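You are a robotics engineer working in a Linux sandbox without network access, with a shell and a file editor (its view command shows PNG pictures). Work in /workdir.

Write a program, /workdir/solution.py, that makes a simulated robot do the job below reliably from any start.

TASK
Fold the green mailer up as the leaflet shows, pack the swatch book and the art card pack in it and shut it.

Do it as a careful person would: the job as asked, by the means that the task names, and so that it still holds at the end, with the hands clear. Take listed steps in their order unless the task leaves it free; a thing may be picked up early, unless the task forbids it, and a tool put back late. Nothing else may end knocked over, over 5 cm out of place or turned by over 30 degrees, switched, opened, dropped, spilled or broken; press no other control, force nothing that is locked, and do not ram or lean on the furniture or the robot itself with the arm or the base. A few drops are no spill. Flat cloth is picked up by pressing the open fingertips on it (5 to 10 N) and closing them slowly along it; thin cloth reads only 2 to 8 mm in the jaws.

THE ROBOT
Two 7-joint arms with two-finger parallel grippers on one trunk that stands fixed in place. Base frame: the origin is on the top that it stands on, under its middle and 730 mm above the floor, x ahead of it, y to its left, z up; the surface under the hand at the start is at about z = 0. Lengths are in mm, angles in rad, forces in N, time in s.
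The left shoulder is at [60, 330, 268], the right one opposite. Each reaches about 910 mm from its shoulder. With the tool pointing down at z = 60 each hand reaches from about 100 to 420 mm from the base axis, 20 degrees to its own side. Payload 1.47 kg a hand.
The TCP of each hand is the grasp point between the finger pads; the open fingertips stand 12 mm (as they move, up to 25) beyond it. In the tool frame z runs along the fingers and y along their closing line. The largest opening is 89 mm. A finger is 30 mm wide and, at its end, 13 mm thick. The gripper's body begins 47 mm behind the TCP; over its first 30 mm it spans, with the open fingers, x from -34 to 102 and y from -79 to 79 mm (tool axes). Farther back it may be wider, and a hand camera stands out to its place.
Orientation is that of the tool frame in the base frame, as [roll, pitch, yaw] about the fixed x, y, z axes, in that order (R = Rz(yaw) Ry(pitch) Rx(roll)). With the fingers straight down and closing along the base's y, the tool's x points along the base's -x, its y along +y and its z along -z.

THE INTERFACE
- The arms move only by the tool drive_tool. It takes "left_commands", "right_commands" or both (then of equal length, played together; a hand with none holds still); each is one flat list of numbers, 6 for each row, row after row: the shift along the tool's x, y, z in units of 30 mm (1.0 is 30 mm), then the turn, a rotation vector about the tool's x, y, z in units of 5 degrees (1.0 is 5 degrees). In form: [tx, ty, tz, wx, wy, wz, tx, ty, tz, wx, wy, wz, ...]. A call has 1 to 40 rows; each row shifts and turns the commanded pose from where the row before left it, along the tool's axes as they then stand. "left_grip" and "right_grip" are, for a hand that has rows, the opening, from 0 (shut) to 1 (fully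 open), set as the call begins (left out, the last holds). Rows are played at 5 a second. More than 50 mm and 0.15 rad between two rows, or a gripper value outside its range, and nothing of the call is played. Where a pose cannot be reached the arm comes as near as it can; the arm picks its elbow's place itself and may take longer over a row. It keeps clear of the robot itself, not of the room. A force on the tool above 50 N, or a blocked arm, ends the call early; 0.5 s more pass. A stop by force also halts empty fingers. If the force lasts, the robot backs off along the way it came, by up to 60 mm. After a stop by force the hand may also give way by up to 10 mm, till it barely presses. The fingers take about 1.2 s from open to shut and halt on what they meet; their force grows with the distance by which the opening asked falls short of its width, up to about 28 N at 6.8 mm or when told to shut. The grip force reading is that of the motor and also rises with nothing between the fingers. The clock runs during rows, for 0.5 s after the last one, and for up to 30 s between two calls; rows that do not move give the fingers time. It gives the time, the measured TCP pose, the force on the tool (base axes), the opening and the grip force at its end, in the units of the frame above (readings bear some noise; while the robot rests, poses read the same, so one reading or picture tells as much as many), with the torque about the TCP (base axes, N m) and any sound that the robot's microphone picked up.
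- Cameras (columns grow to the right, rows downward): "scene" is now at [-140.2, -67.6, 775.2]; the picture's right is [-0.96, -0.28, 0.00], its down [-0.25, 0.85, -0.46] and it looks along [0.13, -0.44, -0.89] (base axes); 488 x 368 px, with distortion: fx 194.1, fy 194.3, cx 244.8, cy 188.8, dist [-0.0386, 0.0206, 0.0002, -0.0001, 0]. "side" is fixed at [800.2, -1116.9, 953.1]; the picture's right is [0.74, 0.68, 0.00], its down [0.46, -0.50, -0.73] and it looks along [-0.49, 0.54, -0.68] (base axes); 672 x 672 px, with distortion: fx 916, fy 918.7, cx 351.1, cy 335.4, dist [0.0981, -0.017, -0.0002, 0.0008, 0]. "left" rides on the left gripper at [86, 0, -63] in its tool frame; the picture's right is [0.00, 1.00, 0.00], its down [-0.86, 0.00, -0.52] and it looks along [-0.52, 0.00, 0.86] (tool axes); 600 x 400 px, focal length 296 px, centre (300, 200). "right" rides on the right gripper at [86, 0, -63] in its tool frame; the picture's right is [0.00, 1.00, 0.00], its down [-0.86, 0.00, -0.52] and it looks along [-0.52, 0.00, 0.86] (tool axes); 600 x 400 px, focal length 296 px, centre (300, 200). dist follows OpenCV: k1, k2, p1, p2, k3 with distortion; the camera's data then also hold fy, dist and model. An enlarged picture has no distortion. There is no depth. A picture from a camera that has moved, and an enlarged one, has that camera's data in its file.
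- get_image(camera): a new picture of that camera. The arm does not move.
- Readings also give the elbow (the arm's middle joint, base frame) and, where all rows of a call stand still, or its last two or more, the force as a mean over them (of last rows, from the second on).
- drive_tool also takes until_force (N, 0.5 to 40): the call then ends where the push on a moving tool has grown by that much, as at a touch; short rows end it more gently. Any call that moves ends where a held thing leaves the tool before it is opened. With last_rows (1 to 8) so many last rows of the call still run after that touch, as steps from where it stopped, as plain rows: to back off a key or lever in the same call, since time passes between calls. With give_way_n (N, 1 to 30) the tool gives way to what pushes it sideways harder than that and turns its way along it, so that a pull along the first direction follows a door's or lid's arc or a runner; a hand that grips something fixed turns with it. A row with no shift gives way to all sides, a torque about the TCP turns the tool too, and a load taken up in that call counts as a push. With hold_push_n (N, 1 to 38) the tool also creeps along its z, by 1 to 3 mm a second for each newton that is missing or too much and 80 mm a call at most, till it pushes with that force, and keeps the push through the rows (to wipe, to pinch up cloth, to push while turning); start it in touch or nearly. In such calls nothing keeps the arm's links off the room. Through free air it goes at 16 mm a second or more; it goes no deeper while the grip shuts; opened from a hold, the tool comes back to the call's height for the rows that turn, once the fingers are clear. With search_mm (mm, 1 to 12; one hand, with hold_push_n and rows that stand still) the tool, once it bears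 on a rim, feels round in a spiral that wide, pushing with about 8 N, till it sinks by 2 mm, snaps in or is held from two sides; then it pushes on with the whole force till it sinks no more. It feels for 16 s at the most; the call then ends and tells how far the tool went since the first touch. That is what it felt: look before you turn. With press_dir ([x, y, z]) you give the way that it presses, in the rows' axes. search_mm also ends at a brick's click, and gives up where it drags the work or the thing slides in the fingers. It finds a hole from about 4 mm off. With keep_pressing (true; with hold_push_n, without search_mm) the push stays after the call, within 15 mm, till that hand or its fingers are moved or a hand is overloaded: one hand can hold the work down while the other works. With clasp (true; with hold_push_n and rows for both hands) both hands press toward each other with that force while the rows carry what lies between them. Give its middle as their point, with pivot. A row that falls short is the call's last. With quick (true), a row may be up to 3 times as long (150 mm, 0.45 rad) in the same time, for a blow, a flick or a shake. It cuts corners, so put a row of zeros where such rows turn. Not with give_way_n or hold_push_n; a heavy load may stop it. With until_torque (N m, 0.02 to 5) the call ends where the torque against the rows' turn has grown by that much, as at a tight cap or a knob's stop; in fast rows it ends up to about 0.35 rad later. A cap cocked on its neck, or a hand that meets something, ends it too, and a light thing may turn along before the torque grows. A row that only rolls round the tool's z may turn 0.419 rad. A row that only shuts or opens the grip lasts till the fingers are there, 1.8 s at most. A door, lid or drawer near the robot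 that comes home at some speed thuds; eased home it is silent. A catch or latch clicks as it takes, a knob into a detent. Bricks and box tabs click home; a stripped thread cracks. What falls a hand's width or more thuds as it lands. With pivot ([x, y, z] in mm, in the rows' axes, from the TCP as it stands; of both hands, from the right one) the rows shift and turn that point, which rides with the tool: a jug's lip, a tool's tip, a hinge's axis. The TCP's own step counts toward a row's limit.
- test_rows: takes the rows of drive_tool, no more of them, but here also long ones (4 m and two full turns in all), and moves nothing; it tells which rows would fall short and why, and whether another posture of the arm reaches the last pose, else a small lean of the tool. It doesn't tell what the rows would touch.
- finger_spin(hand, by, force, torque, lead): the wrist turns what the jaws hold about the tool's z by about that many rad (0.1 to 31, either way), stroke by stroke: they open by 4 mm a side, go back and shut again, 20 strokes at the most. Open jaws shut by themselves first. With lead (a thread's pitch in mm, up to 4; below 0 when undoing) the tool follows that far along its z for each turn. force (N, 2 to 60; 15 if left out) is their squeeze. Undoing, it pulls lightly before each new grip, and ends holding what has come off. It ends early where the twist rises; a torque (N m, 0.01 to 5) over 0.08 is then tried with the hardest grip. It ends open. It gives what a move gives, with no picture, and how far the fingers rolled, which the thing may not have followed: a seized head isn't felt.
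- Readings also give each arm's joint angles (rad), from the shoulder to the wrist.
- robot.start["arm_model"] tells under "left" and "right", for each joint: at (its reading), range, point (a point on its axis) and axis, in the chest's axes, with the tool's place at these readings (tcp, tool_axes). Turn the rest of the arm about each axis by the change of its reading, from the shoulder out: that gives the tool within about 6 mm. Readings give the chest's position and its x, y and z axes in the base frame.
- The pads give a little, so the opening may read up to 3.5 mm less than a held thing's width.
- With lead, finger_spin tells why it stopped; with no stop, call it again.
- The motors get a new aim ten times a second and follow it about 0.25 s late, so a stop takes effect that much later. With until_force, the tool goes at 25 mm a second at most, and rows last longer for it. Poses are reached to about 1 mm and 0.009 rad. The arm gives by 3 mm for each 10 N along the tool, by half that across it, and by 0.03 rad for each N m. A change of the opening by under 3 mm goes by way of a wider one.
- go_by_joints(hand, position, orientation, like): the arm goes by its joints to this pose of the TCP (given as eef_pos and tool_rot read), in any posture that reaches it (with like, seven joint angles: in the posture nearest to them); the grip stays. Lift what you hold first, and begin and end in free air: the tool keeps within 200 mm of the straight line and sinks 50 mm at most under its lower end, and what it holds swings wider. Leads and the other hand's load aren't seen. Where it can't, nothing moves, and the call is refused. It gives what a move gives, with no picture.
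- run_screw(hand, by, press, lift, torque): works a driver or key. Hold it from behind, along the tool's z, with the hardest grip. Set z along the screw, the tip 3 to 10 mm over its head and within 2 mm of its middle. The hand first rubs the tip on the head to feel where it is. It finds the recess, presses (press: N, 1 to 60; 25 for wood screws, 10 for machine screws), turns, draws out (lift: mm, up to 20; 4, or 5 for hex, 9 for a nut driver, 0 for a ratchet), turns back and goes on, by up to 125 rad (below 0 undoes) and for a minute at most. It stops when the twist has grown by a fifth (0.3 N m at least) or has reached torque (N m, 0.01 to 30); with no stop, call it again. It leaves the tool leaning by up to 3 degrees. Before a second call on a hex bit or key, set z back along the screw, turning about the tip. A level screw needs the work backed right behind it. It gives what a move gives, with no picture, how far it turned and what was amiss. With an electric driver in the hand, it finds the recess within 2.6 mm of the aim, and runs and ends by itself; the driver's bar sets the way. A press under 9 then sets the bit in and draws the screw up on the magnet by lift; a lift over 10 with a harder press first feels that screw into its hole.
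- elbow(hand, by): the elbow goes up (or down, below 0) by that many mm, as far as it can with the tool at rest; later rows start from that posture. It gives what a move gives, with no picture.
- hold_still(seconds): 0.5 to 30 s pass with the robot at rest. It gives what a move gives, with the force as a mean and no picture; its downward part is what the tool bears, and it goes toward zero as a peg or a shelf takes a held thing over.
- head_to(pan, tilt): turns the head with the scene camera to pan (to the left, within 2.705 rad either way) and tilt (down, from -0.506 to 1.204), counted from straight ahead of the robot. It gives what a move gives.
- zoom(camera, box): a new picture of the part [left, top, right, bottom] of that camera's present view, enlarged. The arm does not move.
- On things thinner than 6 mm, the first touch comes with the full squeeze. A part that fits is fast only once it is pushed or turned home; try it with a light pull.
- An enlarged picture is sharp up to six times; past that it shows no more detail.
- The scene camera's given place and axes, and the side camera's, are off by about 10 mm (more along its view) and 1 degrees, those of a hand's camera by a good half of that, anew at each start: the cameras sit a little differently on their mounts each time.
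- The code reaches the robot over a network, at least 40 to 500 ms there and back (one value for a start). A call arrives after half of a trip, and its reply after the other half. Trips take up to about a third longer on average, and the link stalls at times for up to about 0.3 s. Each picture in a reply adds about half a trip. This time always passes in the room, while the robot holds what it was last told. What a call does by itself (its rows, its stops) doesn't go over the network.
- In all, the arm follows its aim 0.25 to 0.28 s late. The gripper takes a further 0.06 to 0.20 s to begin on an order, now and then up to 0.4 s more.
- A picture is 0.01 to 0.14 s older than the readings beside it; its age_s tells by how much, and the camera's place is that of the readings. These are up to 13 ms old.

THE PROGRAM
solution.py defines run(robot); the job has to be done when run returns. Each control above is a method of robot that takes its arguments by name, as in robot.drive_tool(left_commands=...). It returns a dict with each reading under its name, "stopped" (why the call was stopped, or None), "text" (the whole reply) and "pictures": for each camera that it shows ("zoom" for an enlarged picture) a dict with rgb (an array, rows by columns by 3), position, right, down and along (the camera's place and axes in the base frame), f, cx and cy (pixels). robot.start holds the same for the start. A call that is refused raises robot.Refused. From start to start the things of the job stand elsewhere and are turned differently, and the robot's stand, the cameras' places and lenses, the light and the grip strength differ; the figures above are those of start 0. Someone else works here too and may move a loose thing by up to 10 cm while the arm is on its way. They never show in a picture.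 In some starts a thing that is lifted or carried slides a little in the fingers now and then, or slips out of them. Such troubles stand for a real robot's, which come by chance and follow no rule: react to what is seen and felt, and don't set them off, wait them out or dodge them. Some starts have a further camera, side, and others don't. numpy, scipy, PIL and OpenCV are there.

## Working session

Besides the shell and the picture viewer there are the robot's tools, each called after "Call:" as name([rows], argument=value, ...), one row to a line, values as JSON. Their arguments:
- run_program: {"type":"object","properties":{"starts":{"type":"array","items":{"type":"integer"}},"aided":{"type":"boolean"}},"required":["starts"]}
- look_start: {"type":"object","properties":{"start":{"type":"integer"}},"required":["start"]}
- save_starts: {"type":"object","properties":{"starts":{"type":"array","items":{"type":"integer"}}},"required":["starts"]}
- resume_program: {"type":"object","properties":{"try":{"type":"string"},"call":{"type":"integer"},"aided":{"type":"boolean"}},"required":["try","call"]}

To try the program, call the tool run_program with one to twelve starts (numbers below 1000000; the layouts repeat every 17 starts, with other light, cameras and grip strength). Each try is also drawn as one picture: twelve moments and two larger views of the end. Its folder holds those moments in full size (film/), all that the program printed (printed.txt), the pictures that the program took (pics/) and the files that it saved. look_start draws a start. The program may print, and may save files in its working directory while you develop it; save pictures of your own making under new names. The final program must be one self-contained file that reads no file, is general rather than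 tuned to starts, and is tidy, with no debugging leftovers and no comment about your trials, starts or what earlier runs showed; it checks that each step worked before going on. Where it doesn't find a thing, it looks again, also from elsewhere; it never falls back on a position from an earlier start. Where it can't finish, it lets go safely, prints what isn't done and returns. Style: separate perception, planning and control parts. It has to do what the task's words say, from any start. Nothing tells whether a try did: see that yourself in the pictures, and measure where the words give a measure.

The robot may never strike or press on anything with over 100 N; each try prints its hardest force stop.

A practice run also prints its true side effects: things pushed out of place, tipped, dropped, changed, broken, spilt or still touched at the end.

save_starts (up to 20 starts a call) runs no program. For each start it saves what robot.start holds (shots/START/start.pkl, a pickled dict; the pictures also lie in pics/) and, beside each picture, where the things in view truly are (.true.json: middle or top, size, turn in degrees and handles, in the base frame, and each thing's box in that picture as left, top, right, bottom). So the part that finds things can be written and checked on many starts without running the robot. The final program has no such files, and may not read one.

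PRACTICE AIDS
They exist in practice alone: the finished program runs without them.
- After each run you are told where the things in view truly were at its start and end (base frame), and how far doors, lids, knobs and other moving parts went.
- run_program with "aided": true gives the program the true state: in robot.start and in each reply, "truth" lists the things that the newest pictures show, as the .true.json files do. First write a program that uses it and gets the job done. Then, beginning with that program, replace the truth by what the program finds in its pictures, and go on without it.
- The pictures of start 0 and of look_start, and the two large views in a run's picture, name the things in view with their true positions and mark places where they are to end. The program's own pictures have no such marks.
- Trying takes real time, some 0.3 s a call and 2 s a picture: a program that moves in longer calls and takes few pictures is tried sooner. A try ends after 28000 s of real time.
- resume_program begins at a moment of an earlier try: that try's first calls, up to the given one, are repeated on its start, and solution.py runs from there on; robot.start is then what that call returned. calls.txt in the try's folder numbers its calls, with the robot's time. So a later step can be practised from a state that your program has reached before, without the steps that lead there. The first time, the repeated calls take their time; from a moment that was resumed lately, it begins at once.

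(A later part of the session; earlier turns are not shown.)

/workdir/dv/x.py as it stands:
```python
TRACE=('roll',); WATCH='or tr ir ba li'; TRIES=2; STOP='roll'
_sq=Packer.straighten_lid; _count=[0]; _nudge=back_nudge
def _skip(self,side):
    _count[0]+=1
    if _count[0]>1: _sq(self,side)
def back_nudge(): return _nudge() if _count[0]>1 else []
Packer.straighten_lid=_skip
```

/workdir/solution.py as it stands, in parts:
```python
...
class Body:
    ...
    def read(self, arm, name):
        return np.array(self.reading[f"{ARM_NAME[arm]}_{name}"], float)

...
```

```bash
cd /workdir; cat src/32_ways.py
```

```text
# ======================================================================================
# Planning: the ways of the hands on the mailer
# ======================================================================================
# Ways are laid out in the mailer's frame with the left hand at work and the right one
# holding, and are mirrored for the other side. Card springs back to a little over half
# of the angle that it was bent to, so each crease is bent far past the angle it is to keep.

FINGERTIP = np.array([0, 0, TIP])
CAMERA_EDGE, FAR_EDGE = FINGERTIP + 16 * X, FINGERTIP - 16 * X
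FRONT_CREASE, BACK_CREASE = np.array([0, -HALF_DEPTH, 0]), np.array([0, HALF_DEPTH, 0])
WALL = -FRONT_EDGE - HALF_DEPTH


@dataclass
class Stroke:
    """One move: its way, the mm of each row, the opening set at its start and rows of rest at its end."""
    way: list
    step: float = 30
    opening: float = None
    rest: int = 0


def hand_axes(camera, toward=0, by=0):
    """Fingers down, with the camera toward one heading and the wrist leaning toward another."""
    return turn(heading(toward + 90), by) @ axes_from(-Z, heading(camera - 90))


def rising(direction, angle):
    return direction * np.cos(np.radians(angle)) + Z * np.sin(np.radians(angle))


def backed(tool, distance):
    return moved(tool, -distance * tool[:3, 2])


def mirrored(tool, side):
    return np.diag([side, 1, 1, 1]) @ tool @ np.diag([1, side, 1, 1])


def laid_out(strokes, frame, side):
    return [replace(stroke, way=[frame @ mirrored(tool, side) for tool in stroke.way]) for stroke in strokes]


def whole_way(strokes):
    return [tool for stroke in strokes for tool in stroke.way]


def station(x, y, yaw, side):
    return flat_pose(x, side * y, 90 + side * (yaw - 90))


def pressing(point, camera, toward=0, by=0):
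    return placed(hand_axes(camera, toward, by), point, FINGERTIP)


BASE_PRESS = pressing((-27, 34, CARD), 190, 180, 14)
BACK_PRESS = pressing((62, 88, CARD), 90, 90, 12)
FLAP_PRESS = pressing((-192, -14, CARD), 180, -90, 19)
RIM_PRESS = pressing((84, 0, 66), -90, -90, 10)
LID_PRESS = pressing((0, -38, 68), 0)


def wall_grip(along, height, lean):
    """A grip on the front wall from its edge, in the frame of the flat blank."""
    return placed(axes_from(turn(Z, -lean) @ Y, Z), FRONT_CREASE + (along, -height, CARD / 2), FINGERTIP)


SWING_GRIP, HOLDING_GRIP = wall_grip(-55, 22, 5), wall_grip(-48, 24, 7)


def held(frame, angle, grip):
    """The pose of the hand that holds the front wall at this angle."""
    return frame @ panel_frame("front", {"front": angle}) @ grip


def over_wall(tool, frame):
    """The way from a grip on the front wall up into free air."""
    return [backed(tool, 48), moved(backed(tool, 85), -30 * frame[:3, 1])]


def at_front_edge(gap, height=0):
    return placed(hand_axes(90), (22, FRONT_EDGE - gap, height), CAMERA_EDGE)


def front_lift(is_flat):
    """Rubs the front wall up by its edge if it lies flat, gets under it and pushes it over."""
    def pushing(offset, aside=0):
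        return placed(hand_axes(90, 0, 12 * aside), FRONT_CREASE + offset + (44 + 18 * aside) * X, CAMERA_EDGE)

    rub = [placed(hand_axes(90), FRONT_CREASE + 22 * X + 50 * rising(-Y, a) + (3 * a / 38 - 3) * Z, CAMERA_EDGE)
           for a in (0, 9, 18, 28, 38)]
    under = [pushing(np.array([0, -out, up])) for out, up in
             ((68, 25), (66, 2), (54, 2), (52, 12), (49, 20), (44, 28), (37, 34))]
    arc = [pushing(38 * rising(-Y, a) + 1.5 * rising(-Y, a - 90) + 1.5 * Z, 1) for a in np.linspace(90, 150, 6)]
    clear = moved(arc[0], -25 * Y)
    rubbing = [Stroke(rub[:1]), Stroke(rub[1:], 12), Stroke([moved(rub[-1], -18 * Y)])] if is_flat else []
    return rubbing + [Stroke(under[:2]), Stroke(under[2:] + [pushing(np.array([0, -20, 38]), 0.5)] + arc, 12),
                      Stroke(arc[::-1] + [clear, moved(clear, 70 * Z)], 20)]


def front_push(angle):
    """Pushes a front wall that stands at this angle over again."""
    def pushing(offset):
        return pressing(FRONT_CREASE + offset + (22, -16, 0), 50)

    edge = WALL * rising(-Y, angle)
    outside = pushing(edge - 9 * Y - 14 * Z)
    arc = [pushing(42 * rising(-Y, a) + 1.5 * rising(-Y, a - 90) + 1.5 * Z) for a in (90, 110, 125, 135, 150)]
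    return [Stroke([moved(outside, 60 * Z), outside], opening=0), Stroke(arc, 10),
            Stroke(arc[::-1] + [pushing(np.array([0, -24, 48])), pushing(np.array([0, -28, 110]))], 20)]


def base_swing(grip):
    """For the holding hand: swings the base up about the pinned back wall, half way back, and down."""
    def swung(angle, wall):
        return held(inv(panel_frame("back", {"back": angle})), wall - angle, grip)

    up = [swung(a, 90 - a / 8) for a in range(0, 81, 10)]
    down = [swung(a, 90) for a in (30, 15, 0)] + [swung(0, a) for a in (104, 85)]
    return [Stroke(up, 15), Stroke(up[7:4:-1] + [swung(42, 85)], 20), Stroke(down, 20)]


def off_back_wall():
    return [Stroke([moved(BACK_PRESS, shift) for shift in ((0, 0, 25), (60, 0, 50), (170, -110, 150))])]


def back_push(folds):
    """Gets behind the tuck flap, stands the lid up and pushes the back wall over.

    The fingers lean back where they cross the lid's crease, in which their edge would catch.
    Gives the strokes up to the hard part, the single poses of that part, and the way out."""
    def pushing(radius, angle, drop=0, lean=0):
        aside = np.interp(angle, (35, 55, 110, 138), (-10, 20, 20, 0))
        point = BACK_CREASE + (aside, 0, 1.5 - drop) + radius * rising(Y, angle) + 2 * rising(Y, angle - 90)
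        return placed(hand_axes(90, 90, lean), point, FAR_EDGE)

    edge = apply(panel_frame("tuck", folds), (0, TUCK_EDGE, 0)) - BACK_CREASE
    first = min(np.degrees(np.arctan2(edge[2], edge[1])) - 2, 78)
    behind = moved(pushing(222, first, 35), 12 * Y)
    upright_lid = [pushing(220, a, 35) for a in np.linspace(first, 85, 6)]
    slide_down = [pushing(170, 100, 0, 10), pushing(120, 110, 0, 14), pushing(76, 118, 0, 24)]
    onto_wall = [pushing(68, 125, 0, 28), pushing(58, 129, 0, 26), pushing(55, 138, 0, 10), pushing(55, 148, 4)]
    hard = [pushing(55, 152 + 2 * k, 6 + k) for k in range(6)]
    ease = [pushing(55, a, 0, lean) for a, lean in ((140, 0), (125, 8), (110, 14), (95, 18))] + [pushing(60, 70, 0, 18)]
    over = [pushing(120, 70, 0, 15), pushing(200, 72, 0, 10), pushing(260, 72), moved(pushing(260, 72), -150 * Y)]
    return ([Stroke([moved(behind, 80 * Z), behind], opening=0), Stroke(upright_lid + slide_down, 15),
             Stroke(onto_wall, 4)],
            [Stroke(hard, 4)], [Stroke(ease, 12), Stroke(over, 20)])


def against_ear(wall, wall_angle, angle, axes, radius, height):
    """Shut fingers against the outer face of a wall's left ear."""
    name = sided(f"{wall} ear", 1)
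    frame = panel_frame(name, {wall: wall_angle, name: angle})
    outward, card = -frame[:3, 2], apply(frame, PANELS[name].samples(5))
    spot = apply(frame, (EAR_CREASE + radius, np.sign(PANELS[wall].hinge[1]) * (HALF_DEPTH + height), 0))
    tool = placed(axes, spot + 45 * outward, FINGERTIP)
    for _ in range(6):
        tool = moved(tool, -outward * (block_distance(apply(inv(tool), card), hand_blocks(0)).min() - CARD / 2))
    return tool


def back_ear_push(give):
    """Follows the back wall as it gives by this angle under the push."""
    way = []
    for angle in np.linspace(-42, 172, 15):
        camera, toward, by, radius, height = (np.interp(angle, (0, 80, 130), values) for values in (
            (0, -35, -52), (-8, -45, -57), (34, 33, 34), (46, 35, 31), (20, 30, 36)))
        wall_angle = 84 - np.interp(angle, (100, 172), (0, give))
        way.append(against_ear("back", wall_angle, angle, hand_axes(camera, toward, by), radius, height))
    return [Stroke([moved(way[0], (35, 0, 70)), moved(way[0], (20, 0, 15)), way[0]], opening=0),
            Stroke(way[1:-3], 12), Stroke(way[-3:], 8), Stroke(way[:6:-1] + [moved(way[7], (45, 0, 50))], 20)]


def front_ear_push(wall_angle):
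    way = []
    for angle in np.linspace(-15, 172, 13):
        toward, by, radius = (np.interp(angle, (0, 90, 170), values)
                              for values in ((-90, -60, -20), (8, 10, 10), (33, 33, 28)))
        way.append(against_ear("front", wall_angle, angle, hand_axes(0, toward, by), radius, 24))
    return [Stroke([moved(way[0], (10, 0, 70)), way[0]], opening=0),
            Stroke(way[1:-3], 12), Stroke(way[-3:], 8), Stroke(way[:5:-1] + [moved(way[6], (25, 0, 70))], 20)]


def astride(x, z, opening, lean=0):
    """Fingers astride the left wall and leaning outward, with the inner fingertip at (x, z)."""
    return placed(turn(Y, lean) @ hand_axes(-90, -90, 12), (x, -4, z), (0, opening / 2, tip_length(opening)))


def under_flap(angle, out=0):
    """Shut fingers under the end of the left side flap."""
    axes = turn(X, np.interp(angle, (20, 70), (0, 12))) @ hand_axes(-90, 0, np.interp(angle, (15, 45), (28, 0)))
    return placed(axes, np.array([HALF_LENGTH + out, -4, 1.5]) + 127 * rising(X, angle), (0, 13, TIP - 26))


def flap_lift():
    """Waits beside the flat side flap; gets under it; stands it up and lets it spring back."""
    beside, after = under_flap(15, 28), under_flap(30, 15)
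    return ([Stroke([moved(beside, 70 * Z), beside], opening=0)], [Stroke([under_flap(16)], 12)],
            [Stroke([under_flap(a) for a in np.linspace(22, 92, 8)], 12),
             Stroke([under_flap(70), under_flap(50), after, moved(after, 80 * Z)], 20)])


def lid_straightening(folds):
    """Takes the lid by its wing and bends it back; if it leans forward, the rising side pushes the back wall away."""
    def gripping(back, lid, out=0):
        grip = placed(axes_from(-heading(42), -Z), (102, LID_CREASE + 58, CARD / 2), FINGERTIP)
        return panel_frame("lid", {"back": back, "lid": lid}) @ backed(grip, out)

    found = folds["back"], folds["lid"]
    return [Stroke([gripping(*found, 55)], opening=44, rest=2), Stroke([gripping(*found)]),
            Stroke([gripping(*found)], opening=0, rest=5),
            Stroke([gripping(90, -min(8 + 2 * folds["lid"], 28)), gripping(89, -1)], 6),
            Stroke([gripping(89, -1)], opening=30, rest=3), Stroke([gripping(89, -1, 55)])]


def back_nudge():
    """Pushes the lid's wing forward. Only with the back wall upright does its ear fit under the side's rim."""
    behind, ahead = (pressing((117, y, 122), -30, -60, 16) for y in (120, 60))
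    return [Stroke([moved(behind, (45, -60, 30)), moved(behind, 45 * X), behind], opening=0), Stroke([ahead], 8),
            Stroke([moved(ahead, 30 * Y)], 4), Stroke([moved(ahead, (45, 30, 0)), moved(ahead, (70, -20, 30))])]


def side_roll(folds):
    """Takes the left side from these folds to upright, and rolls its end in over the ears.

    The inner finger bends the end down close to the rim, which forces the rim flat and the ears under it.
    An end that is creased already gives too easily for that, so then the finger presses on the rim itself.
    The fingers close while they rise, so that the tabs slide over the base, and then draw them into the slots."""
    def closing(*stages):
        return [Stroke([astride(x, z, gap, lean)], 4, opening, rest) for x, z, gap, lean, opening, rest in stages]

    wipe = closing((58, 70, 38, 30, 38, 2), (70, 67, 23, 30, 22, 2), (70.5, 53, 21, 22, None, 0), (70, 40, 21, 10, None, 0))
    pinch = closing((64, 18, 28, 0, 28, 2), (70, 15, 21, 0, 19, 2), (79, 22, 11, 0, 0, 4), (80, 17, 10, 0, None, 1),
                    (70, 17, 30, 0, 30, 3)) + [Stroke([backed(astride(70, 17, 30), 75)])]
    outer = folds[sided("outer", 1)]
    if outer > 75:
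        return [Stroke([astride(50, 90, 46)], opening=46, rest=3), Stroke([astride(50, 18, 46)], 12)] + pinch
    if folds[sided("inner", 1)] > 25:
        up = [Stroke([astride(100, 160, 86, 36), astride(92, 95, 86, 36)], opening=86),
              Stroke([astride(22, 95, 86, 36)], 8), Stroke([astride(46, 78, 52, 30)], 6, 52, 3)]
        up += closing((60, 77, 38, 36, 38, 2), (73, 75, 24, 43, 24, 2), (83.5, 71, 9.5, 48, 9, 2),
                      (82, 57, 10.5, 48, None, 2), (82, 69, 10.5, 48, None, 0))
        wipe = wipe[1:]
    else:
        first = under_flap(max(outer - 20, 16), 12)
        up = [Stroke([moved(first, 70 * Z), first], opening=0),
              Stroke([under_flap(a) for a in np.linspace(max(outer - 10, 22), 90, 6)], 12),
              Stroke([astride(115, 104, 0)]), Stroke([astride(104, 104, 60)], opening=60, rest=3),
              Stroke([astride(72, 104, 60, 10), astride(54, 90, 60, 22), astride(46, 73, 60, 30)], 10)]
    return up + wipe + pinch


def tipped(frame, side, far_side_flat):
    """The mailer tipped so that a finger fits under the edge of one side flap."""
    heel = 133 if far_side_flat else 92
    return frame @ turn_about(-side * heel * X, -side * Y, np.degrees(43 / (heel + FLAP_EDGE)))


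def tuck_roll(folds):
    """Takes the tuck flap by its side and rolls it over."""
    def gripping(angle, lid):
        grip = placed(axes_from(-X, Z), (52, TUCK_CREASE + 33, CARD / 2), FINGERTIP)
        return panel_frame("tuck", {"back": folds["back"], "lid": lid, "tuck": angle}) @ grip

    way = [gripping(a, np.interp(a, (folds["tuck"], 100), (folds["lid"], -15)))
           for a in np.linspace(folds["tuck"], 125, 7)]
    ease = [gripping(100, -10), gripping(69, -10)]
    return [Stroke([moved(way[0], (70, 0, 15))], opening=54, rest=2), Stroke(way[:1]),
            Stroke(way[:1], opening=0, rest=6), Stroke(way[1:], 12), Stroke(ease),
            Stroke(ease[-1:], opening=27, rest=4), Stroke([moved(ease[-1], 90 * X)])]


def wing_fold(folds):
    """Pushes the lid's wing round from the side, which draws the back wall upright; then pinches it to the lid."""
    def beside(before, inward, opening):
        axes = axes_from(-heading(18), -Z)
        point = (WING_CREASE - inward, LID_CREASE + 55, CARD / 2 + before)
        return panel_frame("lid", {"back": 90, "lid": folds["lid"]}) @ placed(axes, point, (0, 0, tip_length(opening)))

    push = [beside(before, inward, 0) for before, inward in (
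        (-42, -75), (-42, -28), (-14, -28), (6, -28), (20, -26), (30, -14), (34, 0), (32, 14), (28, 22))]
    out = [beside(before, inward, 0) for before, inward in ((34, 0), (34, -25), (30, -48))]
    squeeze = [Stroke([beside(before, inward, opening)], 6, opening, 2) for before, inward, opening in (
        (9, 0, 44), (10, 24, 40), (7, 30, 26), (2, 32, 11.5))]
    return [Stroke([moved(push[0], 40 * Z), push[0]], opening=0), Stroke(push[1:], 10), Stroke(out),
            Stroke([beside(9, -42, 44)], opening=44, rest=4), *squeeze,
            Stroke([beside(9, 30, 44), beside(9, -50, 44)], 10, 44)]


def on_lid(lid, depth, across, opening):
    """One fingertip on the lid, this far from the tuck flap's crease, and the other one before it."""
    axes = axes_from(np.cross(across, X), across)
    point = apply(panel_frame("lid", {"back": 90, "lid": lid}), (0, TUCK_CREASE - depth, 0))
    return placed(axes, point, (0, opening / 2, tip_length(opening)))


def spanning(lid, tuck, depth=37, down=37):
    """The pose and the opening that put one fingertip on the lid and the other on the tuck flap."""
    folds = {"back": 90, "lid": lid, "tuck": tuck}
    span = (apply(panel_frame("lid", folds), (0, TUCK_CREASE - depth, 0))
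            - apply(panel_frame("tuck", folds), (0, TUCK_CREASE + down, 0)))
    return on_lid(lid, depth, unit(span), norm(span)), norm(span)


def lid_swing(folds):
    """Takes lid and tuck flap between the fingers and swings them down.

    On an upright lid the fingers are pushed down over the flap. On a leaning one that would shove the box away,
    so there they close on it."""
    def from_above(lid, before, depth, opening):
        point = (0, TUCK_CREASE - depth, CARD / 2 + before)
        frame = panel_frame("lid", {"back": np.interp(lid, (0, 20), (88, 90)), "lid": lid})
        return frame @ placed(axes_from(-Y, -Z), point, (0, 0, tip_length(opening)))

    now = folds["back"] + folds["lid"] - 88
    if now < 25:
        take = [Stroke([from_above(now, 9, -45, 44)], opening=44, rest=4)]
        take += [Stroke([from_above(now, before, depth, opening)], 6, opening, 2)
                 for before, depth, opening in ((9, 0, 44), (11, 18, 40), (13, 27, 30))]
    else:
        stages = [spanning(now - 2, tuck) for tuck in np.linspace(min(folds["tuck"], 85), 135, 7)]
        take = [Stroke([backed(stages[0][0], 55)], opening=stages[0][1], rest=4)]
        take += [Stroke([tool], 6, opening, 1) for tool, opening in stages]
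    swing = [from_above(10, 13, 28, 30)] if now < 10 else []
    swing += [spanning(lid, 135)[0] for lid in (24, 35, 46, 57) if lid > now]
    return take + [Stroke(swing + [spanning(64, 135)[0]], 8)]


def lid_home():
    """Lowers the tuck flap behind the front wall, lets it spring against that, and pushes the lid home."""
    spread = [spanning(71, 135), spanning(70, 120, 35, 32), spanning(71, 102, 32, 27),
              (on_lid(72, 27, rising(Y, 12), 56), 56), (on_lid(73, 25, Y, 66), 66)]
    home = [on_lid(lid, 22, rising(Y, -4), 66) for lid in (78, 84, 90, 94)]
    return [*(Stroke([tool], 6, opening) for tool, opening in spread), Stroke(home, 6),
            Stroke([moved(home[-1], 14 * Z)], 3), Stroke([moved(home[-1], 80 * Z)])]
```

```bash
cd /workdir; export OMP_NUM_THREADS=1 OPENBLAS_NUM_THREADS=1; echo "TRACE=(); TRIES=4" > dv/x.py; cp -r src src_088; sh mk dv/aided.py dv/x.py; python3 -c "import ast;ast.parse(open('solution.py').read())"; time LIM=6 timeout 280 python3 dv/dry.py 7 2>&1 | tail -30 | cut -c1-160
```

```text
 7 put the things aside     wide=-6r[301,-102,273] plan=-3 
 7 raise the front wall     leaf=4l[345,55,28] wide=3r[195,-48,140] 
 7 crease the back wall     plan=6 leaf=-1r[338,-177,48] mast=-8l[187,-18,69] 
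 7 stand the long walls up  plan=-19 leaf=-16l[387,-98,51] arm=-12l[1,-130,96]mast[-0.2 -0.6 1.8 2.2 0.7 0.9 -2. ] mast=6l[90,-40,194] 
 7 fold the left ears in    plan=-17 leaf=-4l[350,60,45] 
 7 fold the right ears in   leaf=-1r[348,-63,47] 
 7 pack the swatch book     arm=4r[265,-294,61]q4[-0.2 -0.6 0.4 3.  0.4 0.8 0.5] wide=-137r[286,-490,61] plan=3 
 7 side 1 calls 321
real	1m32.797s
user	1m23.249s
sys	0m9.113s
```

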